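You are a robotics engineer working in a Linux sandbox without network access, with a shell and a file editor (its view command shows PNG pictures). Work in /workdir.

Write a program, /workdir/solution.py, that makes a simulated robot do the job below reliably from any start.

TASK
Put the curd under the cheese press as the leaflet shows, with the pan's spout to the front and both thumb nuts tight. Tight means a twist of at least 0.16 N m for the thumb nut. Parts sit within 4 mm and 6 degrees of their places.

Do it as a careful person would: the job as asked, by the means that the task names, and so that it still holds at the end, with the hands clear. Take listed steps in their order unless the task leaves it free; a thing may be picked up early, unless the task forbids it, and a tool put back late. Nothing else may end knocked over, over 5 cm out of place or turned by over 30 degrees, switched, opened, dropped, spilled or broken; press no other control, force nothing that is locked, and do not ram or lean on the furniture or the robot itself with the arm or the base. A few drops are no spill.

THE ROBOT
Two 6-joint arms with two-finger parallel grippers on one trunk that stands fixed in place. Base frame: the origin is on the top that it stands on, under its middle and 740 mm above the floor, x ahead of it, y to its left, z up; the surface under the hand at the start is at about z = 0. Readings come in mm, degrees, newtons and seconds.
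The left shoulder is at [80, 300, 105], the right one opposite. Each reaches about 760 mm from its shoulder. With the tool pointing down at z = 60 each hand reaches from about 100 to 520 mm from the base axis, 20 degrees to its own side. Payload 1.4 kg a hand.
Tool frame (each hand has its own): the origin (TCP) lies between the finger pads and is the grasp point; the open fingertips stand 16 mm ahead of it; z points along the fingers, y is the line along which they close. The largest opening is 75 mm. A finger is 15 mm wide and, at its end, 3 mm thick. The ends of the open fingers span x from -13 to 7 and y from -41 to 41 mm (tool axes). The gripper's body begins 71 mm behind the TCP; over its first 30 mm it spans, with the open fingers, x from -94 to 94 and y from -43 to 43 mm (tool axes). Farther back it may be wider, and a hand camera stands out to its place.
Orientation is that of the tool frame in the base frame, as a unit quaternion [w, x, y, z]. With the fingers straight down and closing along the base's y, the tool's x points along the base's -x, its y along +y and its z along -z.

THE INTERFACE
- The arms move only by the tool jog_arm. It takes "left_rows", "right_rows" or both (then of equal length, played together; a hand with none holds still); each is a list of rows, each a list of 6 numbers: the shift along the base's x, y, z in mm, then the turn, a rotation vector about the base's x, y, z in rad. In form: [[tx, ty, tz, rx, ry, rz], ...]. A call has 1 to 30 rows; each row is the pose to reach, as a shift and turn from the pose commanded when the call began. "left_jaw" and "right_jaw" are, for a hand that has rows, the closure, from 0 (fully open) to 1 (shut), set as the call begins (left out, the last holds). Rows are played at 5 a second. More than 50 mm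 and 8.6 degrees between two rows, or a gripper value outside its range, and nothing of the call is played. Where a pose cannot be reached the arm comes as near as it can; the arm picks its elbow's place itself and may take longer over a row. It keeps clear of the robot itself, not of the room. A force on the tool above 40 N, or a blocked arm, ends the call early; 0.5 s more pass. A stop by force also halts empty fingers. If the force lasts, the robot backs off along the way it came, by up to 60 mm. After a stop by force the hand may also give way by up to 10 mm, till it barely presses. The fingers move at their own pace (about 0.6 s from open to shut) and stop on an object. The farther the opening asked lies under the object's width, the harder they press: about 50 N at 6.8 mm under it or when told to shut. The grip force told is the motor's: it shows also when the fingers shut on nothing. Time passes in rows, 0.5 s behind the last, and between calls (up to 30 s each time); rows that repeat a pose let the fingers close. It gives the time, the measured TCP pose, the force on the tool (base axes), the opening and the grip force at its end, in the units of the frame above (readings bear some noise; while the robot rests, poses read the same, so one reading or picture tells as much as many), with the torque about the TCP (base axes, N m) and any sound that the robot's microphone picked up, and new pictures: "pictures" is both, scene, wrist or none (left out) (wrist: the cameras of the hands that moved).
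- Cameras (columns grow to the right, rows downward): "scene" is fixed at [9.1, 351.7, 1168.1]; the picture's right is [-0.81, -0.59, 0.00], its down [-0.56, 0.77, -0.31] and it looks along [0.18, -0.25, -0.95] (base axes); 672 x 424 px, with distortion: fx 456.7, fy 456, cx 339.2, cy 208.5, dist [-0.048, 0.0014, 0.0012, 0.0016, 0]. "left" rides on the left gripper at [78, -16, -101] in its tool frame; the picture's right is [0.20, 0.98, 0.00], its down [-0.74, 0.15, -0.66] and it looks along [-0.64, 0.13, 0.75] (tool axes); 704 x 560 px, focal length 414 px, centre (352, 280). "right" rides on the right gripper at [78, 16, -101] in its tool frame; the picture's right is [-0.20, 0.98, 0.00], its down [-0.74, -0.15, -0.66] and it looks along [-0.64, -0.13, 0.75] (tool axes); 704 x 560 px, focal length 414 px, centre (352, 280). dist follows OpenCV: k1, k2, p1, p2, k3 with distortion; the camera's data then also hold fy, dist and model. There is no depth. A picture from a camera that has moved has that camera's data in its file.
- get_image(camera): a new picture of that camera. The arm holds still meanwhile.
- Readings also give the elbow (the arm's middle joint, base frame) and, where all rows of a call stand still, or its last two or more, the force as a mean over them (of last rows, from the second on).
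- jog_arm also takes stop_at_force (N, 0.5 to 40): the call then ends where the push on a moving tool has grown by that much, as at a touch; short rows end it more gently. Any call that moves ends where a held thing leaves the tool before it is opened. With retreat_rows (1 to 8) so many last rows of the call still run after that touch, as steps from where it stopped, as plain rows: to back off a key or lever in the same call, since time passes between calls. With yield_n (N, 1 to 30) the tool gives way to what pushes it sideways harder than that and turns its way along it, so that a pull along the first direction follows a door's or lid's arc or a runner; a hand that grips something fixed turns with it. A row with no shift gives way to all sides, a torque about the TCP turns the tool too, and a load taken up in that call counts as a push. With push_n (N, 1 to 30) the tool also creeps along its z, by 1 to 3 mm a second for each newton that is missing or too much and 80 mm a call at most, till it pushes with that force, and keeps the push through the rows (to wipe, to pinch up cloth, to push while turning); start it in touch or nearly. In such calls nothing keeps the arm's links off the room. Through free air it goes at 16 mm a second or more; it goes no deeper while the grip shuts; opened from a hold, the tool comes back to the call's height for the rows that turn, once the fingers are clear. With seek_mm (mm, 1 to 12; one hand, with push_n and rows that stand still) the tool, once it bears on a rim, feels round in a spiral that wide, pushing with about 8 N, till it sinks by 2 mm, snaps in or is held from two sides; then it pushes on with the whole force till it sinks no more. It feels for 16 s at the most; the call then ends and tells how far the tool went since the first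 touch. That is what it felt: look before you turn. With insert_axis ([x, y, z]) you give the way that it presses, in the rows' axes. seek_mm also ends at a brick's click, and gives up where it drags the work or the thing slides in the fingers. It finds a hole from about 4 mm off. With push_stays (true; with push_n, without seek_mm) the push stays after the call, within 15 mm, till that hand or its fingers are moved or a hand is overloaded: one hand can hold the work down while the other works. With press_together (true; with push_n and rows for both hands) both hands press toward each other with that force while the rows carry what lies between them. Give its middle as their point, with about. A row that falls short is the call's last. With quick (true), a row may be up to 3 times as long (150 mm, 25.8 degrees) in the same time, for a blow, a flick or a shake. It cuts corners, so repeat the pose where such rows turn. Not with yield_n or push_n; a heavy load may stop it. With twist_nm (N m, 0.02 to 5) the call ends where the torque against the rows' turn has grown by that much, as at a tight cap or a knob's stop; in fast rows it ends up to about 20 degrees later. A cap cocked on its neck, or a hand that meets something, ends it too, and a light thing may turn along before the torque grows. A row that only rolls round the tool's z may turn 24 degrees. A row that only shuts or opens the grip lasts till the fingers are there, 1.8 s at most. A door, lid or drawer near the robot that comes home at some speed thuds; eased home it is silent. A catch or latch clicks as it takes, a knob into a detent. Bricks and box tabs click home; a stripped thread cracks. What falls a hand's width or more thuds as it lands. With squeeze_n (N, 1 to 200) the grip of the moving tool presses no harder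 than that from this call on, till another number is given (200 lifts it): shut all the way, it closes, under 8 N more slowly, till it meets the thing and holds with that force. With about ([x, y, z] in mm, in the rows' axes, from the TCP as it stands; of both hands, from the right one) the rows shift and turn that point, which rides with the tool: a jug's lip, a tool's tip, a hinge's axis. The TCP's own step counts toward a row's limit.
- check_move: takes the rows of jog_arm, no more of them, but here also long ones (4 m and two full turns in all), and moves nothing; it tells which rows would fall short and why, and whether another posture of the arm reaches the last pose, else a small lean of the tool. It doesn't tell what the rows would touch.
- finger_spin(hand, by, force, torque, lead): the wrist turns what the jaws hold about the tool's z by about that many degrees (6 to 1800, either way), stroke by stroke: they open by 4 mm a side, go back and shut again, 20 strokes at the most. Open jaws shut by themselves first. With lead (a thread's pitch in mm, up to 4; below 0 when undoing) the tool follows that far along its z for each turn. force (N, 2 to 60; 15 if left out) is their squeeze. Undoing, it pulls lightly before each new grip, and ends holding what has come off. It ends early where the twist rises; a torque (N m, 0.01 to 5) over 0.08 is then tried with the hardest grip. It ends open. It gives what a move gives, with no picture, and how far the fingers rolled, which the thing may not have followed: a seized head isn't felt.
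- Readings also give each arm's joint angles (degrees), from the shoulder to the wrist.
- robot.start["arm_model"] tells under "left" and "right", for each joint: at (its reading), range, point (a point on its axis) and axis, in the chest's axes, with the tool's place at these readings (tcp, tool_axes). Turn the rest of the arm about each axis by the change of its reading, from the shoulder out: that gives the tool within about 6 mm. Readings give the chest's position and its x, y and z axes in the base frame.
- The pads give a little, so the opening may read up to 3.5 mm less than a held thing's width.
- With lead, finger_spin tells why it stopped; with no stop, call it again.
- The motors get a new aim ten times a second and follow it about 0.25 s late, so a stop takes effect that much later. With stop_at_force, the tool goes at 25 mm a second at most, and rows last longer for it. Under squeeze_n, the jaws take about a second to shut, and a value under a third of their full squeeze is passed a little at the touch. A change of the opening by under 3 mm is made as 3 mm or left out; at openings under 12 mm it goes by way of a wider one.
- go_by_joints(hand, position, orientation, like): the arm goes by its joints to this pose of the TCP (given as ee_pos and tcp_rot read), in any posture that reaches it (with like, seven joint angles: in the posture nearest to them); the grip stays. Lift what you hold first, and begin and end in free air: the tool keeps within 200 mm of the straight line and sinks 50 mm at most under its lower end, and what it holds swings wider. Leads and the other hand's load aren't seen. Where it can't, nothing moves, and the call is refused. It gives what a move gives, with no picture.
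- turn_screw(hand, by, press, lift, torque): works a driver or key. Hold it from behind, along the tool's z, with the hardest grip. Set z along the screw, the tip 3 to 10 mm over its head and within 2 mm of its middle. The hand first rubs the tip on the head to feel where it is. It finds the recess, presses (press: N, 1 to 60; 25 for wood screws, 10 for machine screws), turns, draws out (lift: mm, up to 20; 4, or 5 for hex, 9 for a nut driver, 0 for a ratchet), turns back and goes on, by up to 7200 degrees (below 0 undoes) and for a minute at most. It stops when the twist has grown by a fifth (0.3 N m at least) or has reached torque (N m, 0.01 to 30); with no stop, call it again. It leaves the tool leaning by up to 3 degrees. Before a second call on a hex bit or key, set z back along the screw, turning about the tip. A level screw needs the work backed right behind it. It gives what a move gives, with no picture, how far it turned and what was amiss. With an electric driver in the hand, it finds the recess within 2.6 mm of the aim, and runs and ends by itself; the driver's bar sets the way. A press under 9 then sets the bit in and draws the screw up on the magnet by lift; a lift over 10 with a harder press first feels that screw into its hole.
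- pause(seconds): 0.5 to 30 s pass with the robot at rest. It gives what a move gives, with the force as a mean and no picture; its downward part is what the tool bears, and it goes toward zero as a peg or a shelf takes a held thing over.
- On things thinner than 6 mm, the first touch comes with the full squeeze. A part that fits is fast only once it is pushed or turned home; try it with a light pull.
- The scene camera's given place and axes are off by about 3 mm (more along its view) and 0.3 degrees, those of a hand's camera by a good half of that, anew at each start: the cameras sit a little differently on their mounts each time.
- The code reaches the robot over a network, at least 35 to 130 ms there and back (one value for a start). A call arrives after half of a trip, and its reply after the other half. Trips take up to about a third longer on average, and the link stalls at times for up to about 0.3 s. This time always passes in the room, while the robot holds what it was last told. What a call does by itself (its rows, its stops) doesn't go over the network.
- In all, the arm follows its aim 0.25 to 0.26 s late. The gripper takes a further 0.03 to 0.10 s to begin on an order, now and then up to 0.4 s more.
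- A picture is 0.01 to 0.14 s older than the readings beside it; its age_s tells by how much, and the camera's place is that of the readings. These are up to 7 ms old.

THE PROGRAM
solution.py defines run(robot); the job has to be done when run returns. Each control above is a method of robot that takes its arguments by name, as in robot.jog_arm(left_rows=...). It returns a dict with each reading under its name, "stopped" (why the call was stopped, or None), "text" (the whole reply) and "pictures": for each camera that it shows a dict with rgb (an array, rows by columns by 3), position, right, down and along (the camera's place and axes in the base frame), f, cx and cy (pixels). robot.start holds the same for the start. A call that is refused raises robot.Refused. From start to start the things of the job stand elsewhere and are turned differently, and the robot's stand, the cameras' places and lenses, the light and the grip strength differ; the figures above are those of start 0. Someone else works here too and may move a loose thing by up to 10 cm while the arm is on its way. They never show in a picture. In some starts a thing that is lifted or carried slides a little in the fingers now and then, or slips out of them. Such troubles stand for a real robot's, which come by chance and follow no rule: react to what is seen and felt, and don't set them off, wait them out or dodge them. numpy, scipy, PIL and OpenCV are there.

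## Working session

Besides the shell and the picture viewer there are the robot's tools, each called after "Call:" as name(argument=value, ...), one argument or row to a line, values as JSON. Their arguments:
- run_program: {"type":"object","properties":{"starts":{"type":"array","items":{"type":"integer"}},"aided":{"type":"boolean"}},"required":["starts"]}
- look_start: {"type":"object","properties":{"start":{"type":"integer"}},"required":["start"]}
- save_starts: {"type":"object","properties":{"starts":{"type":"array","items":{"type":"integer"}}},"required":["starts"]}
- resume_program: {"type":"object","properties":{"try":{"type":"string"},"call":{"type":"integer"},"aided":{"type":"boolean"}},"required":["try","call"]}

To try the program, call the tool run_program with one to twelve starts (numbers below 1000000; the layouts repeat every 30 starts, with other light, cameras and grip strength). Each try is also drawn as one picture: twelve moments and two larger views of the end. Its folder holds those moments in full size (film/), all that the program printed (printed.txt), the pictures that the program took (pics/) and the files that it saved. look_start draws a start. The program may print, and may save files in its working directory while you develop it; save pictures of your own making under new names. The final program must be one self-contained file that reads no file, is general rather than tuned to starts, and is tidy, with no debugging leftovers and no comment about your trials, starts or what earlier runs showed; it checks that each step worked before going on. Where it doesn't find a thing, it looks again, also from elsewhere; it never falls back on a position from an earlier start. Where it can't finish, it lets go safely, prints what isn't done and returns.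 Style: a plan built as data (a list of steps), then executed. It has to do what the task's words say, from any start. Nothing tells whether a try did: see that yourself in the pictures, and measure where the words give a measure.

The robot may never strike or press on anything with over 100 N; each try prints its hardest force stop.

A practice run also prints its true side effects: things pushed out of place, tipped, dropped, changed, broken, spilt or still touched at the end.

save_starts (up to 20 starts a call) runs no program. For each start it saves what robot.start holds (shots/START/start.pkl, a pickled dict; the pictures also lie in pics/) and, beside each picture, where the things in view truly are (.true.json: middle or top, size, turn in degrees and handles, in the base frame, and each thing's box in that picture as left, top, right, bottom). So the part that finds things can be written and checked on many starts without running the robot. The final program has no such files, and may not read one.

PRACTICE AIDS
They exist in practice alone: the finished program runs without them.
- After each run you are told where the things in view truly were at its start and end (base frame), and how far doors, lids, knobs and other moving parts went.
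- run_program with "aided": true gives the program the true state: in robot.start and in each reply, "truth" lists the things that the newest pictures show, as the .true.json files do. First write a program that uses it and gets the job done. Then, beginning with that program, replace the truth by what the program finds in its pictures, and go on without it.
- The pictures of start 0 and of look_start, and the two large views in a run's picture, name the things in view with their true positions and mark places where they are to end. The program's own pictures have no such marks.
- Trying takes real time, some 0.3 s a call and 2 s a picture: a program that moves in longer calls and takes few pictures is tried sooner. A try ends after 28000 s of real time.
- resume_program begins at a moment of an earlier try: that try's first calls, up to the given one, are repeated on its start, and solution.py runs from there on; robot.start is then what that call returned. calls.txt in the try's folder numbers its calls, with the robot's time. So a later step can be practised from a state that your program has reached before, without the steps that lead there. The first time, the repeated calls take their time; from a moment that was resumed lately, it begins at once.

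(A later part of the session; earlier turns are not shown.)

```bash
cd /workdir/dev; cat src/a_geom.py src/b_parts.py
```

```text
"""Assemble the cheese press: pan, mould, follower, cross bar, two springs, two thumb nuts.

The hand cameras and the scene camera look the table over; each part is then measured by fitting
its outline to the pictures. The press is fixed, so it also serves to calibrate both arms.
The steps are listed in PLAN at the end. Lengths are in mm and angles in radians; poses are
4 x 4 matrices.
"""
import re
from collections import namedtuple
from functools import cache, cached_property, lru_cache

import cv2
import numpy as np
from numpy.linalg import inv, norm
from scipy.ndimage import map_coordinates
from scipy.optimize import least_squares
from scipy.sparse.csgraph import dijkstra
from scipy.spatial.transform import Rotation

DEG = np.pi / 180
RNG = np.random.default_rng(0)


class Trouble(Exception):
    """An action did not work out; the step it belongs to may be tried again."""


# A fit or a search that has nothing to go on ends in a ValueError.
MISHAPS = (Trouble, ValueError)


# ---------------------------------------------------------------- geometry

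def unit(v):
    return v / np.maximum(norm(v, axis=-1, keepdims=True), 1e-9)


def wrap(angle):
    return (angle + np.pi) % (2 * np.pi) - np.pi


def turn(axis, angle):
    """Poses that turn about the x (0), y (1) or z (2) axis."""
    T = np.tile(np.eye(4), np.shape(angle) + (1, 1))
    i, j = (axis + 1) % 3, (axis + 2) % 3
    T[..., i, i] = T[..., j, j] = np.cos(angle)
    T[..., j, i] = np.sin(angle)
    T[..., i, j] = -np.sin(angle)
    return T


def shift(x=0.0, y=0.0, z=0.0):
    p = np.stack(np.broadcast_arrays(x, y, z), -1)
    T = np.tile(np.eye(4), p.shape[:-1] + (1, 1))
    T[..., :3, 3] = p
    return T


def upright(state):
    """Poses of (x, y, z, yaw)."""
    x, y, z, yaw = np.moveaxis(np.asarray(state, float), -1, 0)
    return shift(x, y, z) @ turn(2, yaw)


def state_of(T):
    return np.r_[T[:3, 3], np.arctan2(T[1, 0] - T[0, 1], T[0, 0] + T[1, 1])]


def twist(x):
    """Poses of (shift, rotation vector)."""
    x = np.asarray(x, float)
    T = shift(*np.moveaxis(x[..., :3], -1, 0))
    R = Rotation.from_rotvec(x[..., 3:].reshape(-1, 3)).as_matrix()
    T[..., :3, :3] = R.reshape(x.shape[:-1] + (3, 3))
    return T


def untwist(T):
    r = Rotation.from_matrix(T[..., :3, :3].reshape(-1, 3, 3)).as_rotvec()
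    return np.concatenate([T[..., :3, 3], r.reshape(T.shape[:-2] + (3,))], -1)


def carry_over(T):
    """The matrix that turns small motions of the frame T into those of the frame it is given in."""
    return untwist(T @ twist(1e-5 * np.eye(6)) @ inv(T)).T / 1e-5


def step_between(A, B):
    """Shift and turn from pose A to pose B, in the base's axes."""
    step = untwist(B @ inv(A))
    step[..., :3] = B[..., :3, 3] - A[..., :3, 3]
    return step


def stepped(T, step):
    S = twist(step)
    out = S @ T
    out[..., :3, 3] = T[..., :3, 3] + S[..., :3, 3]
    return out


def moved(T, points):
    return points @ np.swapaxes(T[..., :3, :3], -1, -2) + T[..., None, :3, 3]


def lean_of(T):
    return np.arccos(np.clip(T[2, 2], -1, 1))


def spread(mm, degrees):
    """Covariance of a pose from its standard deviations."""
    return np.diag(np.r_[np.broadcast_to(mm, 3), np.broadcast_to(degrees, 3) * DEG] ** 2)


def spaced(length, step, least=1):
    n = max(least, int(length / step))
    return (np.arange(n) + 0.5) / n


def ball_hits(balls, eye, points):
    """Which of the points lie behind one of the balls (x, y, z, radius)."""
    rays = points - eye
    length = norm(rays, axis=1)[:, None]
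    centres = balls[:, :3] - eye
    along = rays @ centres.T / length
    miss = (centres ** 2).sum(1) - along ** 2
    return ((miss < balls[:, 3] ** 2) & (along > -balls[:, 3]) & (along < length)).any(1)


class Box:
    """A block with rounded edges; `axes` names the edge directions that show in pictures."""

    def __init__(self, x, y, z, bevel=0.0, frame=np.eye(4), axes=(0, 1, 2)):
        span = np.sort(np.array([x, y, z], float), axis=1)
        self.frame = frame @ shift(*span.mean(1))
        self.back = inv(self.frame)
        self.half = (span[:, 1] - span[:, 0]) / 2
        self.bevel, self.axes = bevel, axes

    def outline(self, eye, step):
        eye, I = moved(self.back, eye[None])[0], np.eye(3)
        for a in self.axes:
            b, c = (a + 1) % 3, (a + 2) % 3
            along = (2 * spaced(2 * self.half[a], step) - 1)[:, None] * I[a] * self.half[a]
            for u, v in ((I[b], I[c]), (I[b], -I[c]), (-I[b], I[c]), (-I[b], -I[c])):
                facing = int(eye @ u > self.half[b]) + int(eye @ v > self.half[c])
                if not facing:
                    continue
                core = (u + v) * (self.half - self.bevel)
                out = unit(u + v)
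                if facing == 1:
                    side = unit(np.cross(I[a], eye - core))
                    out = side * np.sign(side @ out)
                points = moved(self.frame, along + core + out * self.bevel)
                yield points, np.tile(self.frame[:3, a], (len(points), 1))

    def hides(self, eye, points, end):
        start = moved(self.back, eye[None])
        rays = moved(self.back, points) - start + 1e-9
        half = self.half - 0.35 - 0.6 * self.bevel
        a, b = (-half - start) / rays, (half - start) / rays
        return np.minimum(a, b).max(1).clip(0) < np.minimum(np.maximum(a, b).min(1), end)

    def distance(self, points):
        d = abs(moved(self.back, points)) - self.half
        return norm(d.clip(0), axis=-1) + d.max(-1).clip(None, 0)

    def fill(self, step):
        axes = [np.linspace(-h, h, int(2 * h / step) + 2) for h in self.half]
        return moved(self.frame, np.stack(np.meshgrid(*axes), -1).reshape(-1, 3))


class Cylinder:
    """An upright cylinder or tube; of no height, it is a ring drawn on a face."""

    def __init__(self, radius, z, at=(0, 0), bore=0.0, bevel=0.0, rims=(0, 1), sides=True, creases=True):
        self.radius, self.z, self.bore, self.bevel, self.creases = radius, z, bore, bevel, creases
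        self.centre = np.array([*at, 0.0])
        self.flat = z[0] == z[1]
        self.rims, self.sides = ((1,), False) if self.flat else (rims, sides)

    def outline(self, eye, step):
        eye, up = eye - self.centre, np.array([0, 0, 1.0])
        a = 2 * np.pi * spaced(2 * np.pi * self.radius, step, 12)
        radial = np.c_[np.cos(a), np.sin(a), 0 * a]
        tangent = np.cross(up, radial)
        for rim in self.rims:
            face = up * (2 * rim - 1)
            core = radial * (self.radius - self.bevel) + up * self.z[rim] - face * self.bevel
            wall, lid = ((eye - core) * radial).sum(1) > 0, (eye - core) @ face > 0
            out, side = unit(radial + face), unit(np.cross(tangent, eye - core))
            side *= np.sign((side * out).sum(1))[:, None]
            points = core + np.where((wall != lid)[:, None], side, out) * self.bevel
            shown = lid if self.flat else wall | lid if self.creases else wall != lid
            yield points[shown] + self.centre, tangent[shown]
            if self.bore and self.creases and lid.all():
                yield radial * self.bore + up * self.z[rim] + self.centre, tangent
        away = np.hypot(eye[0], eye[1])
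        if self.sides and away > 1.5 * self.radius:
            height = self.z[1] - self.z[0]
            z = (self.z[0] + height * spaced(height, step))[:, None] * up
            for sign in (-1, 1):
                a = np.arctan2(eye[1], eye[0]) + sign * np.arccos(self.radius / away)
                foot = self.centre + self.radius * np.array([np.cos(a), np.sin(a), 0])
                yield foot + z, np.tile(up, (len(z), 1))

    def hides(self, eye, points, end):
        if self.flat:
            return np.zeros(len(points), bool)
        start, rays = eye - self.centre, points - eye + 1e-9
        a, b = (rays[:, :2] ** 2).sum(1), rays[:, :2] @ start[:2]

        def crossing(radius):
            root = np.sqrt((b * b - a * (start[:2] @ start[:2] - radius ** 2)).clip(0))
            return (-b - root) / a, (-b + root) / a

        skin = 0.35 + 0.6 * self.bevel
        ends = (np.array([[self.z[0] + skin], [self.z[1] - skin]]) - start[2]) / rays[:, 2]
        enter, leave = crossing(self.radius - skin)
        enter = np.maximum(ends.min(0), enter).clip(0)
        leave = np.minimum(np.minimum(ends.max(0), leave), end)
        hit = enter < leave
        if self.bore:
            first, last = crossing(self.bore + 0.35)
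            hit &= (enter < first) | (last < leave)
        return hit

    def distance(self, points):
        p = points - self.centre
        r = np.hypot(p[..., 0], p[..., 1])
        side = np.maximum(r - self.radius, self.bore - r) if self.bore else r - self.radius
        lid = np.maximum(self.z[0] - p[..., 2], p[..., 2] - self.z[1])
        return np.hypot(side.clip(0), lid.clip(0)) + np.maximum(side, lid).clip(None, 0)

    def fill(self, step):
        a = 2 * np.pi * spaced(2 * np.pi * self.radius, step, 8)
        ring = np.c_[np.cos(a), np.sin(a), 0 * a] * self.radius
        levels = np.linspace(*self.z, int((self.z[1] - self.z[0]) / (2 * step)) + 2)
        foot = np.vstack([ring[::2] / 2, [0, 0, 0]]) + [0, 0, self.z[0]]
        return np.vstack([foot] + [ring + [0, 0, z] for z in levels]) + self.centre


# ---------------------------------------------------------------- the things
# Each has its origin under its middle. Assembled, all share the press's axes: the rods stand
# on the y axis and the front is toward -x.

ROD_Y, ROD_TOP, THREAD_FOOT = 95.0, 197.6, 169.6
DECK, BRACKETS, PAN_FLOOR, LUGS = 22.0, 6.0, 4.0, 6.0
CURD_TOP, MOULD_RIM, BOSS_TOP = 55.0, 82.0, 49.0
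BAR_HEIGHT, SPRING_HEIGHT, NUT_HEIGHT = 20.0, 30.0, 14.0
SIGNS = (1, -1)


def press_solids():
    solids = [Box((-72, 72), (-125, 125), (0, DECK), 3.5)]
    for s in SIGNS:
        at = (0, s * ROD_Y)
        solids += [Cylinder(7, (DECK, DECK + 5), at, rims=(), sides=False),
                   Cylinder(3.95, (DECK + 6, THREAD_FOOT), at, rims=(1,)),
                   Cylinder(3.65, (THREAD_FOOT, ROD_TOP - 2), at, rims=()),
                   Cylinder(3.1, (ROD_TOP - 2, ROD_TOP), at, bevel=0.3, rims=(1,))]
        for t in SIGNS:
            z = (DECK, DECK + BRACKETS)
            solids += [Cylinder(4.5, (DECK + 0.1,) * 2, (t * 56, s * 110)),
                       Box((t * 59, t * 67), (s * 47, s * 65), z, 0.7, axes=(0, 1)),
                       Box((t * 41, t * 67), (s * 65, s * 73), z, 0.7, axes=(0, 1))]
    return solids


def pan_solids():
    solids = [Box((-58, 58), (-64, 64), (0, PAN_FLOOR), axes=()),
              Box((-84, -58), (-12.8, 12.8), (0, PAN_FLOOR), 0.4, axes=(1,)),
              Box((55, 58), (-64, 64), (0, 19.8), 0.4, axes=(1, 2))]
    for s in SIGNS:
        solids += [Box((-58, 58), (s * 61, s * 64), (0, 19.8), 0.4, axes=(0,)),
                   Box((-58, -55), (s * 10.2, s * 64), (0, 19.8), 0.4, axes=(1, 2)),
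                   Box((-84, -58), (s * 10.2, s * 12.8), (0, 11.3), 0.4, axes=(0,))]
    for k in range(6):
        lug = turn(2, (30 + 60 * k) * DEG)
        solids.append(Box((46.3, 49.4), (-7.6, 7.6), (PAN_FLOOR, PAN_FLOOR + LUGS), 0.4, lug, (0, 1)))
    return solids


def leaflet_solids():
    board = shift(-96, 0, 0) @ turn(1, 28 * DEG)
    return [Box((0, 3), (-210, 210), (0, 300), frame=board),
            Box((-90, 96), (-200, 200), (0, 4), axes=())]


SOLIDS = {
    "press": press_solids(),
    "leaflet": leaflet_solids(),
    "pan": pan_solids(),
    "mould": [Cylinder(45.1, (0, MOULD_RIM), bore=42), Cylinder(41.9, (2, CURD_TOP), rims=(1,), sides=False)],
    "follower": [Cylinder(41, (0, 12.2)), Cylinder(21, (12.2, BOSS_TOP)), Cylinder(5, (BOSS_TOP, 60), rims=())],
    "bar": [Box((-15, 15), (-115, 115), (0, BAR_HEIGHT))]
           + [Cylinder(r, (BAR_HEIGHT,) * 2, (0, y)) for r, y in ((4.6, ROD_Y), (5.6, 0), (4.6, -ROD_Y))],
    "spring": [Cylinder(8.0, (0, SPRING_HEIGHT), bore=5.5, bevel=1.5, creases=False)],
    "nut": [Cylinder(14.9, (5, NUT_HEIGHT), bore=4.2, bevel=0.5), Cylinder(8.7, (0, 5), rims=(0,))],
}
ROUND, SMALL = ("mould", "follower", "spring", "nut"), ("spring", "nut")
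AWAY = shift(z=-1000)
FIELD_STEP, FIELD_MARGIN = 5.0, 60.0
# The ways of resting on a spot, upright first: how far tipped over, and heading which ways, in degrees.
STANCES = {
    "leaflet": {0: [0]},
    "pan": {0: range(0, 360, 90)},
    "mould": {0: [0], 90: range(0, 360, 12)},
    "follower": {0: [0], 119: range(0, 360, 12)},
    "bar": {0: [0], 90: [0]},
    "spring": {0: [0], 90: range(0, 180, 12)},
    "nut": {0: [0], 90: range(0, 360, 15), 180: [0]},
}


@cache
def tipped(kind, degrees):
    """The pose of a part that is tipped over so far and touches the table, its middle over the origin."""
    if not degrees:
        return np.eye(4)
    tip = turn(1, degrees * DEG)
    x, _, z = moved(tip, np.vstack([solid.fill(2) for solid in SOLIDS[kind]])).T
    return shift(-(x.min() + x.max()) / 2, 0, -z.min()) @ tip


def stances(kind, tips=None):
    """A part's poses of rest over the origin, at these tips or else at all."""
    return np.vstack([turn(2, np.array(STANCES[kind][tip]) * DEG) @ tipped(kind, tip) for tip in tips or STANCES[kind]])


@cache
def body_of(kind):
    """A hundred points spread over a kind of thing."""
    points = np.vstack([solid.fill(8) for solid in SOLIDS[kind]])
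    chosen, gaps = [], norm(points, axis=1) + 1000
    for _ in range(100):
        chosen.append(points[gaps.argmax()])
        gaps = np.minimum(gaps, norm(points - chosen[-1], axis=1))
    return np.array(chosen)


@cache
def field_of(kind):
    """Distances to a kind of thing on a grid around it, and the grid's corners."""
    low, high = body_of(kind).min(0) - FIELD_MARGIN, body_of(kind).max(0) + FIELD_MARGIN
    axes = [np.arange(a, b + FIELD_STEP, FIELD_STEP) for a, b in zip(low, high)]
    grid = np.stack(np.meshgrid(*axes, indexing="ij"), -1)
    return np.min([solid.distance(grid) for solid in SOLIDS[kind]], axis=0), low, high


class Thing:
    """A thing and where it is: in the base frame or, while `holder` has it, in that tool's.

    Once it is mounted on the press, `place` tells where.
    """

    def __init__(self, kind, pose):
        self.kind, self.pose, self.solids = kind, pose, SOLIDS[kind]
        self.holder = self.place = None
        self.body = body_of(kind)
        self.size = norm(self.body, axis=1).max()

    @property
    def world(self):
        return self.holder.tool @ self.pose if self.holder else self.pose

    @property
    def fallen(self):
        return lean_of(self.world) > 40 * DEG

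    def own_axes(self, covariance):
        """A covariance of the thing's pose, given in the base's axes, in its own."""
        axes = np.kron(np.eye(2), self.world[:3, :3])
        return axes.T @ covariance @ axes

    def outline(self, eye, step):
        """Points and directions of the edges that face an eye, all in the thing's own frame."""
        pieces = [piece for s in self.solids for piece in s.outline(eye, step)]
        points, tangents = (np.vstack(column) for column in zip(*pieces))
        shown = ~self.hides(eye, points)
        return points[shown], tangents[shown]

    def hides(self, eye, points):
        end = 1 - 1 / norm(points - eye, axis=1)
        return np.any([s.hides(eye, points, end) for s in self.solids], axis=0)

    def distance(self, points):
        field, low, high = field_of(self.kind)
        local = moved(inv(self.world), points.reshape(-1, 3))
        inside = local.clip(low, high)
        beyond = norm(local - inside, axis=1)
        d, near = np.full(len(local), FIELD_MARGIN), beyond < FIELD_MARGIN
        d[near] = map_coordinates(field, (inside[near] - low).T / FIELD_STEP, order=1, mode="nearest")
        return np.where(beyond > 0, np.hypot(d, beyond), d).reshape(points.shape[:-1])
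```

```bash
cd /workdir/dev; cat src/c_arm.py src/d_vision.py
```

```text
# ---------------------------------------------------------------- the arms

SIDES = {"left": 1, "right": -1}
UPPER_ARM, FOREARM, FOREARM_BEND, WRIST = 264.0, 252.2, 13.77 * DEG, 74.0
WRIST_TO_TCP = shift(44, 0, 166.3)
JOINT_RANGE = np.array([[-148, 173], [-88, 118], [20, 175], [-88, 88], [2, 178], [-118, 118]]) * DEG
JOINT_REACH = np.array([400, 400, 350, 240, 170, 110])
JOINT_STIFFNESS = np.array([80, 80, 80, 20, 10, 10]) * 1000.0
MAX_OPENING = 75.0
LEFT_CAMERA = np.array([[0.2030, -0.7388, -0.6426, 77.7], [0.9792, 0.1529, 0.1334, -16.1],
                        [-0.0003, -0.6564, 0.7544, -101.25], [0, 0, 0, 1]])
# A finger as rows of balls: height along the tool's z, thickness, places along its x.
FINGER_BALLS = [(14, 3.5, (-5, 0, 6)), (8, 5, (-10, -2, 6)), (0, 7, (-16, -5, 5)), (-10, 9, (-24, -10, 4)),
                (-22, 13, (-34, -16, 3)), (-36, 18, (-46, -22, 2)), (-56, 25, (-82, -54, -27, 0))]
TIP_BALLS = 24
HAND_BALLS = np.array([(x, y, -72, 16) for x in (-80, -54, -27, 0) for y in (-28, 0, 28)]
                      + [(-44, 0, z, 33) for z in (-105, -135, -165)]
                      + [(10, -3, -112, 9), (28, -6, -111, 9), (46, -10, -110, 9), (64, -13, -109, 9),
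                         (87, -17, -108, 21)], float)
UPPER_ARM_BALLS = [(0, 0, z, 38) for z in (10, 50, 95, 140, 185, 225)]
COLUMN_BALLS = [(0, 0, z, 45) for z in (-80, -50, -20, 10)]
# The mast with its foot and head, and the arms' columns.
FIXTURE_BALLS = np.array([(-3, 0, 15, 55), (-3, 0, 70, 42), (-165, 0, 590, 34), (-125, 0, 655, 85)]
                         + [(17 - 0.337 * z, 0, z, 33) for z in range(110, 560, 34)]
                         + [(60, s * 300, z, 52) for s in SIGNS for z in (25, 70, 110)], float)
# The arms' base plates as they show, and the space over the left one that the robot keeps its hands out of.
PLATE_BALLS = [(x, s * y, 0, 15) for s in SIGNS for x in (39, 60, 81) for y in range(215, 390, 21)]
PLATE_SPACE = Box((24, 96), (200, 400), (-50, 45))
# What an arm's readings leave out: joint offsets (6), sag per N m (4), the camera's seat on its
# mount (6) and the shift and tilt of the arm's foot (5).
ERROR_MEAN = np.r_[np.array([0, 0.25, 0, 0, 0, 0, 0.05, 0.11, 0.2, 0.6]) * DEG, np.zeros(9), 0.2 * DEG, -DEG]
ERROR_SPREAD = np.r_[np.array([0.6, 0.5, 0.7, 2.6, 1.8, 3, 0.03, 0.06, 0.12, 0.25]) * DEG,
                     np.full(3, 1.3), np.full(3, 0.2 * DEG), 15, 8, 5, 0.35 * DEG, 0.35 * DEG]
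WORKING_POSTURE = np.array([15, 26, 75, 79, 90, 0]) * DEG


def tool_pointing(yaw, tilt):
    """Fingers down, then tilted away from the camera, toward the direction `yaw`."""
    return turn(2, yaw) @ turn(1, np.pi - tilt)


def hand_balls(side, opening):
    fingers = [(x, s * (opening + thick) / 2, z, thick / 2)
               for z, thick, row in FINGER_BALLS for x in row for s in SIGNS]
    return np.vstack([fingers, HAND_BALLS * [1, side, 1, 1]])


class Arm:
    """One arm's kinematics, its calibration and its last readings."""

    def __init__(self, hand):
        self.hand, self.side = hand, SIDES[hand]
        self.root = shift(60, 300 * self.side, 105)
        self.mount = np.diag([1, self.side, 1, 1]) @ LEFT_CAMERA @ np.diag([self.side, 1, 1, 1])
        self.error = ERROR_MEAN.copy()
        self.fix, self.trim = np.eye(4), np.zeros(6)
        self.load, self.bearing, self.held_at = None, 0.0, 0.0
        self.way_out, self.spread_to, self.stalls = None, MAX_OPENING, []
        self.aim = self.reading = self.q = self.opening = self.torque = None

    def read(self, reply):
        w, *xyz = reply[self.hand + "_tcp_rot"]
        self.reading = twist(np.r_[reply[self.hand + "_ee_pos"], Rotation.from_quat([*xyz, w]).as_rotvec()])
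        self.q = self.solve(self.reading)
        if np.isnan(self.q).any():
            self.q = np.delete(reply[self.hand + "_joint angles"], 2) * DEG
        self.opening = reply[self.hand + "_opening"]
        self.force = np.array(reply[self.hand + "_ft_force"])  #dbg
        self.torque = np.array(reply[self.hand + "_wrist_torque"])

    def take(self, thing, weight):
        thing.holder, thing.pose = self, inv(self.tool) @ thing.pose
        self.load, self.bearing, self.held_at = thing, weight, self.opening

    def drop(self):
        thing, self.load = self.load, None
        thing.pose, thing.holder = thing.world, None
        return thing

    def chain(self, q):
        """Frames of the shoulder, elbow, forearm's end, wrist and tool."""
        q = np.moveaxis(np.asarray(q), -1, 0)
        shoulder = self.root @ turn(2, -self.side * q[0]) @ shift(20) @ turn(1, q[1])
        elbow = shoulder @ shift(z=UPPER_ARM) @ turn(1, q[2] - FOREARM_BEND)
        end = elbow @ shift(z=FOREARM) @ turn(1, q[3] + FOREARM_BEND)
        wrist = end @ shift(z=WRIST)
        tool = wrist @ turn(0, -self.side * (q[4] - np.pi / 2)) @ turn(2, -self.side * q[5]) @ WRIST_TO_TCP
        return shoulder, elbow, end, wrist, tool

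    def solve(self, T):
        """Joint angles of tool poses; NaN where out of reach."""
        w = (inv(self.root) @ T @ inv(WRIST_TO_TCP))[..., :3, 3]
        swing = np.arctan2(w[..., 1], w[..., 0])
        M = turn(2, -swing) @ T
        pitch = np.arctan2(M[..., 0, 2], M[..., 2, 2]) % (2 * np.pi)
        r = np.hypot(w[..., 0], w[..., 1]) - 20 - WRIST * np.sin(pitch)
        z = w[..., 2] - WRIST * np.cos(pitch)
        cosine = (r * r + z * z - UPPER_ARM ** 2 - FOREARM ** 2) / (2 * UPPER_ARM * FOREARM)
        bend = np.arccos(np.where(abs(cosine) < 0.995, cosine, np.nan))
        lift = np.arctan2(r, z) - np.arctan2(FOREARM * np.sin(bend), UPPER_ARM + FOREARM * np.cos(bend))
        return np.stack([-self.side * swing, lift, bend + FOREARM_BEND, pitch - lift - bend - FOREARM_BEND,
                         np.pi / 2 + self.side * np.arcsin(M[..., 1, 2].clip(-1, 1)),
                         -self.side * np.arctan2(M[..., 1, 0], M[..., 1, 1])], -1)

    def slack(self, q, error):
        """True joint angles less the read ones."""
        frames = self.chain(q)
        joints = [f[..., :3, 3] for f in frames[:4]]
        hand = (frames[4] @ shift(-34, 0, -96))[..., :3, 3]
        weights = [((joints[0] + joints[1]) / 2, 14), ((joints[1] + joints[2]) / 2, 10), (joints[3], 6), (hand, 8)]
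        axes = [frames[0][..., :3, 1]] * 3 + [-self.side * frames[3][..., :3, 0]]
        slack = np.zeros(np.shape(q)) + error[:6]
        for j, axis in enumerate(axes):
            lever = sum((p - joints[j]) * newtons / 1000 for p, newtons in weights[j:])
            slack[..., j + 1] += error[6 + j] * (lever[..., 0] * axis[..., 1] - lever[..., 1] * axis[..., 0])
        return slack

    def foot(self, error):
        return self.root @ twist(np.r_[error[16:19], self.side * error[19], error[20], 0]) @ inv(self.root)

    def model(self, q, error):
        return self.foot(error) @ self.chain(q + self.slack(q, error))[4]

    def lens(self, error):
        return self.mount @ twist(error[10:16])

    def tool_at(self, q):
        return self.model(q, self.error) @ self.fix

    def joints_for(self, T):
        """The readings at which the tool truly has these poses."""
        q = self.solve(inv(self.foot(self.error)) @ T @ inv(self.fix))
        return q - self.slack(q - self.error[:6], self.error)

    @property
    def tool(self):
        return self.tool_at(self.q)

    def command(self, q):
        """The aim that brings the soft joints to these readings while they bear the load."""
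        if self.load:
            probes = q[..., None, :] + 1e-5 * np.vstack([np.zeros(6), np.eye(6)])
            heights = (self.chain(probes)[4] @ self.load.pose)[..., 2, 3]
            q = q + self.bearing * (heights[..., 1:] - heights[..., :1]) / 1e-5 / JOINT_STIFFNESS
        return stepped(self.chain(q)[4], self.trim)

    @staticmethod
    def room(q):
        """How far the joints are from their ends."""
        return np.nan_to_num(np.minimum(q - JOINT_RANGE[:, 0], JOINT_RANGE[:, 1] - q).min(-1), nan=-1.0)

    def balls(self, q, opening):
        """Balls (x, y, z, radius) that cover the hand, the forearm and the upper arm."""
        shoulder, elbow, _, wrist, tool = self.chain(q + self.slack(q, self.error))
        covers = [(tool @ self.fix, hand_balls(self.side, opening)),
                  (wrist, [(-62, 0, 0, 40), (0, 0, -WRIST, 44)]),
                  (elbow, [(-58 + 0.23 * z, 0, z, 38) for z in (20, 65, 110, 155, 200)] + [(0, 0, 0, 48)]),
                  (shoulder, UPPER_ARM_BALLS)]
        return [moved_balls(self.foot(self.error) @ frame, local) for frame, local in covers]

    def cover(self):
        return np.vstack(self.balls(self.q, self.opening) + [moved_balls(self.root, COLUMN_BALLS)])


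def limited(q):
    """The nearest joint angles that stay a little short of the joints' ends."""
    return q.clip(JOINT_RANGE[:, 0] + DEG, JOINT_RANGE[:, 1] - DEG)


def joint_distance(a, b):
    return norm((a - b) * JOINT_REACH, axis=-1)


def moved_balls(T, balls):
    balls = np.array(balls, float)
    centres = moved(T, balls[:, :3])
    return np.concatenate([centres, np.broadcast_to(balls[:, 3:], centres[..., :1].shape)], -1)


def ball_gap(a, b):
    """The least gap between two sets of balls."""
    b = np.swapaxes(b, -1, -2)
    squares = (a[..., :3] ** 2).sum(-1, keepdims=True) + (b[..., :3, :] ** 2).sum(-2, keepdims=True)
    return (np.sqrt(abs(squares - 2 * a[..., :3] @ b[..., :3, :])) - a[..., 3:] - b[..., 3:, :]).min((-1, -2))


# ---------------------------------------------------------------- pictures

# The fingers in the left camera's picture, turned half round: x, y when open, x, y when shut.
FINGER_OUTLINES = np.array([
    [[235, 326, 344, 347], [245, 325, 354, 346], [255, 301, 362, 322], [269, 108, 376, 115], [269, 0, 376, 0],
     [42, 0, 125, 0], [42, 56, 222, 66], [94, 150, 244, 177], [202, 273, 317, 293]],
    [[465, 367, 346, 347], [475, 367, 356, 347], [524, 316, 375, 295], [691, 199, 469, 177], [720, 160, 480, 136],
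     [642, 45, 552, 132], [642, 0, 600, 0], [522, 0, 352, 0], [522, 77, 352, 110]]], float)
HAND_PICTURE = (560, 704)
CHANNELS = np.array([[1 / 3, 1 / 3, 1 / 3], [1, 0, -1], [-0.5, 1, -0.5]], np.float32)
DIRECTIONS, SPRING_BLUR = 8, 2.2


def free_of_fingers(side, opening):
    rows, columns = HAND_PICTURE
    mask = np.zeros(HAND_PICTURE, np.uint8)
    share = opening / MAX_OPENING
    for finger in FINGER_OUTLINES:
        corners = [columns - 1, rows - 1] - (finger[:, :2] * share + finger[:, 2:] * (1 - share))
        cv2.fillPoly(mask, [corners.round().astype(np.int32)], 1)
    mask[rows - 125:] = 1
    return cv2.dilate(mask, np.ones((15, 15), np.uint8))[:, ::side] == 0


def disc(size):
    return cv2.getStructuringElement(cv2.MORPH_ELLIPSE, (size, size))


def sample(image, pixels):
    flat = pixels.reshape(-1, 2).astype(np.float32)
    grid = np.vstack([flat, np.zeros((-len(flat) % 1024, 2), np.float32)]).reshape(-1, 1024, 2)
    values = cv2.remap(image, grid, None, cv2.INTER_LINEAR, borderMode=cv2.BORDER_REPLICATE)
    return values.reshape(-1, *image.shape[2:])[:len(flat)].reshape(pixels.shape[:-1] + image.shape[2:])


def look_up(image, pixels, *layer):
    u = (pixels[..., 0] + 0.5).astype(int).clip(0, image.shape[1] - 1)
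    v = (pixels[..., 1] + 0.5).astype(int).clip(0, image.shape[0] - 1)
    return image[(v, u, *layer)]


class View:
    """A picture, the camera that took it and the robot's parts that may be in the way."""

    def __init__(self, picture, arm, blockers, q=None):
        self.rgb, self.arm, self.blockers = picture["rgb"], arm, blockers
        self.focal = np.array([picture["f"], picture.get("fy", picture["f"])])
        self.centre = np.array([picture["cx"], picture["cy"]]) - 0.5
        self.distortion = picture.get("dist")
        self.free = np.zeros(self.rgb.shape[:2], bool)
        self.free[3:-3, 3:-3] = True
        self.fixed = np.c_[picture["right"], picture["down"], picture["along"], picture["position"]]
        self.fixed = twist(untwist(np.vstack([self.fixed, [0, 0, 0, 1]])))
        if arm:
            self.q = arm.q if q is None else q
            self.free &= free_of_fingers(arm.side, arm.opening)

    @property
    def camera(self):
        return self.arm.tool_at(self.q) @ self.arm.lens(self.arm.error) if self.arm else self.fixed

    @cached_property
    def colours(self):
        """Brightness and two colour differences."""
        return cv2.GaussianBlur(self.rgb.astype(np.float32), (0, 0), 0.8) @ CHANNELS.T

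    @cached_property
    def level(self):
        return cv2.GaussianBlur(self.colours[..., 0], (0, 0), 6) + 25

    @cached_property
    def busy(self):
        """Bright where the picture is grey and full of fine detail, as on a coil spring."""
        brightness = self.colours[..., 0] + 15
        tint = cv2.GaussianBlur(norm(self.colours[..., 1:], axis=2) / brightness, (0, 0), 1.5)
        gx, gy = (cv2.Sobel(np.log(brightness), cv2.CV_32F, *d) / 8 for d in ((1, 0), (0, 1)))
        detail = (np.hypot(gx, gy) / 0.055 - 0.36).clip(0, 1) / (1 + (tint / 0.43) ** 4)
        blobs = cv2.morphologyEx(cv2.morphologyEx(detail, cv2.MORPH_CLOSE, disc(5)), cv2.MORPH_OPEN, disc(11))
        return (cv2.GaussianBlur(cv2.erode(blobs, np.ones((3, 3))), (0, 0), 1) * self.level / 2)[..., None]

    def pixels(self, points):
        """Where points, given in the camera's frame, show."""
        p = points[..., :2] / np.maximum(points[..., 2:], 1)
        if self.distortion is not None:
            k1, k2, p1, p2, k3 = self.distortion
            x, y = p[..., 0], p[..., 1]
            r = np.minimum(x * x + y * y, 2)
            gain = 1 + r * (k1 + r * (k2 + r * k3))
            p = np.stack([x * gain + 2 * p1 * x * y + p2 * (r + 2 * x * x),
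                          y * gain + 2 * p2 * x * y + p1 * (r + 2 * y * y)], -1)
        return p * self.focal + self.centre

    def project(self, points):
        return self.pixels(moved(inv(self.camera), points))

    def sees(self, points, things):
        """Which points of the base frame are in the picture and not behind anything."""
        eye = self.camera[:3, 3]
        seen = look_up(self.free, self.project(points)) & ~ball_hits(self.blockers, eye, points)
        for thing in things:
            back = inv(thing.world)
            near = seen & ball_hits(np.r_[thing.world[:3, 3], thing.size][None], eye, points + 4 * (points - eye))
            if near.any():
                seen[near] = ~thing.hides(moved(back, eye[None])[0], moved(back, points[near]))
        return seen

    def edges_of(self, thing, things=(), spacing=3.5):
        """The thing's visible edge points, with their pixels and their normals in the picture."""
        relative = inv(self.camera) @ thing.world
        step = spacing * max(norm(relative[:3, 3]) - thing.size / 2, 80) / self.focal[0]
        points, tangents = thing.outline(inv(relative)[:3, 3], step)
        seen = self.sees(moved(thing.world, points), [t for t in things if t is not thing])
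        points, tangents = points[seen], tangents[seen]
        pixels = self.pixels(moved(relative, points))
        along = unit(self.pixels(moved(relative, points + 0.2 * tangents)) - pixels)
        return points, pixels, along[:, ::-1] * [1, -1]

    def crossings(self, thing, pixels, normals, reach):
        """Offsets and strengths of the picture's edges along each normal."""
        offsets = np.arange(-reach - 1, reach + 1.01, 0.5)
        line = pixels[:, None] + normals[:, None] * offsets[:, None]
        sideways = (normals[:, ::-1] * [1, -1])[:, None]
        image = self.busy if thing.kind == "spring" else self.colours
        profile = sum(sample(image, line + sideways * s) for s in (-1.2, 0, 1.2)) / 3
        slope = norm(profile[:, 2:] - profile[:, :-2], axis=-1) / look_up(self.level, pixels)[:, None]
        a, b, c = slope[:, :-2], slope[:, 1:-1], slope[:, 2:]
        peak = (b >= a) & (b > c) & (b > 0.02) & look_up(self.free, line[:, 2:-2])
        return offsets[2:-2] + 0.25 * (a - c) / np.minimum(a - 2 * b + c, -1e-6), np.where(peak, b, 0)

    @lru_cache(maxsize=12)
    def response(self, tolerance, busy):
        """For each direction, how much of an edge there is within `tolerance` pixels."""
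        gx, gy = (np.atleast_3d(cv2.Sobel(self.busy if busy else self.colours, cv2.CV_32F, *d)) / 8
                  for d in ((1, 0), (0, 1)))
        xx, yy, xy = (cv2.GaussianBlur((a * b).sum(2), (0, 0), 0.8) for a, b in ((gx, gx), (gy, gy), (gx, gy)))
        contrast = np.hypot(xx - yy, 2 * xy) + 1e-6
        strength = (np.sqrt(contrast) / self.level / 0.06 - 0.25).clip(0, 1) * self.free
        layers = []
        for angle in np.arange(DIRECTIONS, dtype=np.float32) * 2 * np.pi / DIRECTIONS:
            agreement = 0.5 + ((xx - yy) * np.cos(angle) / 2 + xy * np.sin(angle)) / contrast
            layers.append(cv2.dilate(strength * cv2.pow(agreement, 6), disc(tolerance + 1)))
        return cv2.GaussianBlur(np.dstack(layers), (0, 0), tolerance / 2).astype(np.float32)

    def match(self, pixels, normals, tolerance, busy):
        """Mean edge response of outlines; the part that is out of sight counts as a poor match."""
        layer = np.round(np.arctan2(normals[..., 1], normals[..., 0]) / np.pi * DIRECTIONS).astype(int)
        values = look_up(self.response(tolerance, busy), pixels, layer % DIRECTIONS)
        return np.where(look_up(self.free, pixels), values, 0.2).mean(-1)


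def search(views, things, frame, covariance, around=(), count=5000):
    """The motion of `frame`, within its covariance, that brings the things' outlines onto the most edges."""
    outlines = []
    for view in views:
        edges = [(thing, *view.edges_of(thing, around, 5)) for thing in things]
        points = np.vstack([moved(inv(frame) @ thing.world, points) for thing, points, _, _ in edges])
        keep = RNG.permutation(len(points))[:200 // len(views) + 20]
        if len(keep) >= 8:
            outlines.append((view, inv(view.camera) @ frame, points[keep], np.vstack([e[3] for e in edges])[keep]))
    if not outlines:
        return np.eye(4)
    root, busy = np.linalg.cholesky(covariance), things[0].kind == "spring"
    slopes = np.vstack([pixel_slopes(*outline) for outline in outlines]) @ root
    draws = RNG.normal(size=(count, 6)) * 1.3
    for tolerance in (8, 4, 2):
        motions = twist(draws @ root.T)
        score = np.mean([view.match(view.pixels(moved(relative @ motions, points)), normals, tolerance, busy)
                         for view, relative, points, normals in outlines], axis=0) - 0.002 * (draws ** 2).sum(1)
        best = draws[np.argsort(-score)[:30]]
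        scatter = inv(np.eye(6) * 4 + slopes.T @ slopes / len(slopes) / (0.35 * tolerance) ** 2 * 3)
        draws = np.repeat(best, 70, axis=0) + RNG.multivariate_normal(np.zeros(6), scatter, 2100)
    return twist(root @ best[0])


def pixel_slopes(view, relative, points, normals):
    """How far edge points move along their normals for each way that their thing can move."""
    probes = view.pixels(moved(relative @ twist(np.vstack([np.zeros(6), 1e-5 * np.eye(6)])), points))
    return ((probes[1:] - probes[0]) * normals).sum(-1).T / 1e-5


def fit(views, loose, known=(), around=(), reaches=(6, 4, 3, 2)):
    """Adjust things and arms so that the things' outlines lie on the pictures' edges.

    `loose` maps each thing or arm that may be adjusted to its covariance and to the pose that it
    is expected at. The `known` things are outlined as well; those `around` only hide others.
    Returns the share of each thing's outline that found an edge, and each adjusted pose's covariance.
    """
    def get(item):
        return item.fix if isinstance(item, Arm) else item.pose

    def put(item, pose):
        setattr(item, "fix" if isinstance(item, Arm) else "pose", pose)

    blocks = {item: slice(6 * k, 6 * k + 6) for k, item in enumerate(loose)}
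    things = list(dict.fromkeys([t for t in loose if isinstance(t, Thing)] + list(known)))
    prior = np.zeros((6 * len(loose),) * 2)
    for item, (covariance, _) in loose.items():
        prior[blocks[item], blocks[item]] = inv(covariance)
    for reach in reaches:
        rows = []
        for view in views:
            for thing in things:
                points, pixels, normals = view.edges_of(thing, {*things, *around})
                if len(points) < 4:
                    continue
                slopes = pixel_slopes(view, inv(view.camera) @ thing.world, points, normals)
                jacobian = np.zeros((len(points), len(prior)))
                if thing in loose:
                    jacobian[:, blocks[thing]] += slopes
                for arm, sign in ((thing.holder, 1), (view.arm, -1)):
                    if arm in loose:
                        tool = arm.tool_at(view.q) if arm is view.arm else arm.tool
                        jacobian[:, blocks[arm]] += sign * slopes @ carry_over(inv(thing.world) @ tool)
                offsets, strengths = view.crossings(thing, pixels, normals, reach)
                blur = SPRING_BLUR if thing.kind == "spring" else 1
                rows.append((jacobian / blur, offsets / blur, strengths, [thing] * len(points)))
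        if not rows:
            return {thing: 0.0 for thing in things}, {item: c for item, (c, _) in loose.items()}
        jacobian, offsets, strengths, owners = (np.concatenate(column) for column in zip(*rows))
        drift = np.concatenate([untwist(inv(expected) @ get(item)) for item, (_, expected) in loose.items()])
        x, every = np.zeros(len(prior)), np.arange(len(jacobian))
        for width in np.linspace(reach / 2 + 0.5, 0.8, 6):
            nearness = 1 / (1 + ((offsets - (jacobian @ x)[:, None]) / width) ** 2)
            merit = (strengths / 0.12).clip(0, 1) * nearness
            pick = merit.argmax(1)
            weight = (merit * nearness)[every, pick]
            information = jacobian.T @ (jacobian * weight[:, None]) * 0.3 + prior
            x = np.linalg.solve(information, jacobian.T @ (weight * offsets[every, pick]) * 0.3 - prior @ drift)
        for item, block in blocks.items():
            put(item, get(item) @ twist(x[block]))
    found = ((abs(offsets - (jacobian @ x)[:, None]) < 1.2) & (strengths > 0.035)).any(1)
    shares = {thing: found[owners == thing].sum() / max((owners == thing).sum(), 25) for thing in things}
    posterior = inv(information)
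    return shares, {item: posterior[block, block] for item, block in blocks.items()}
```

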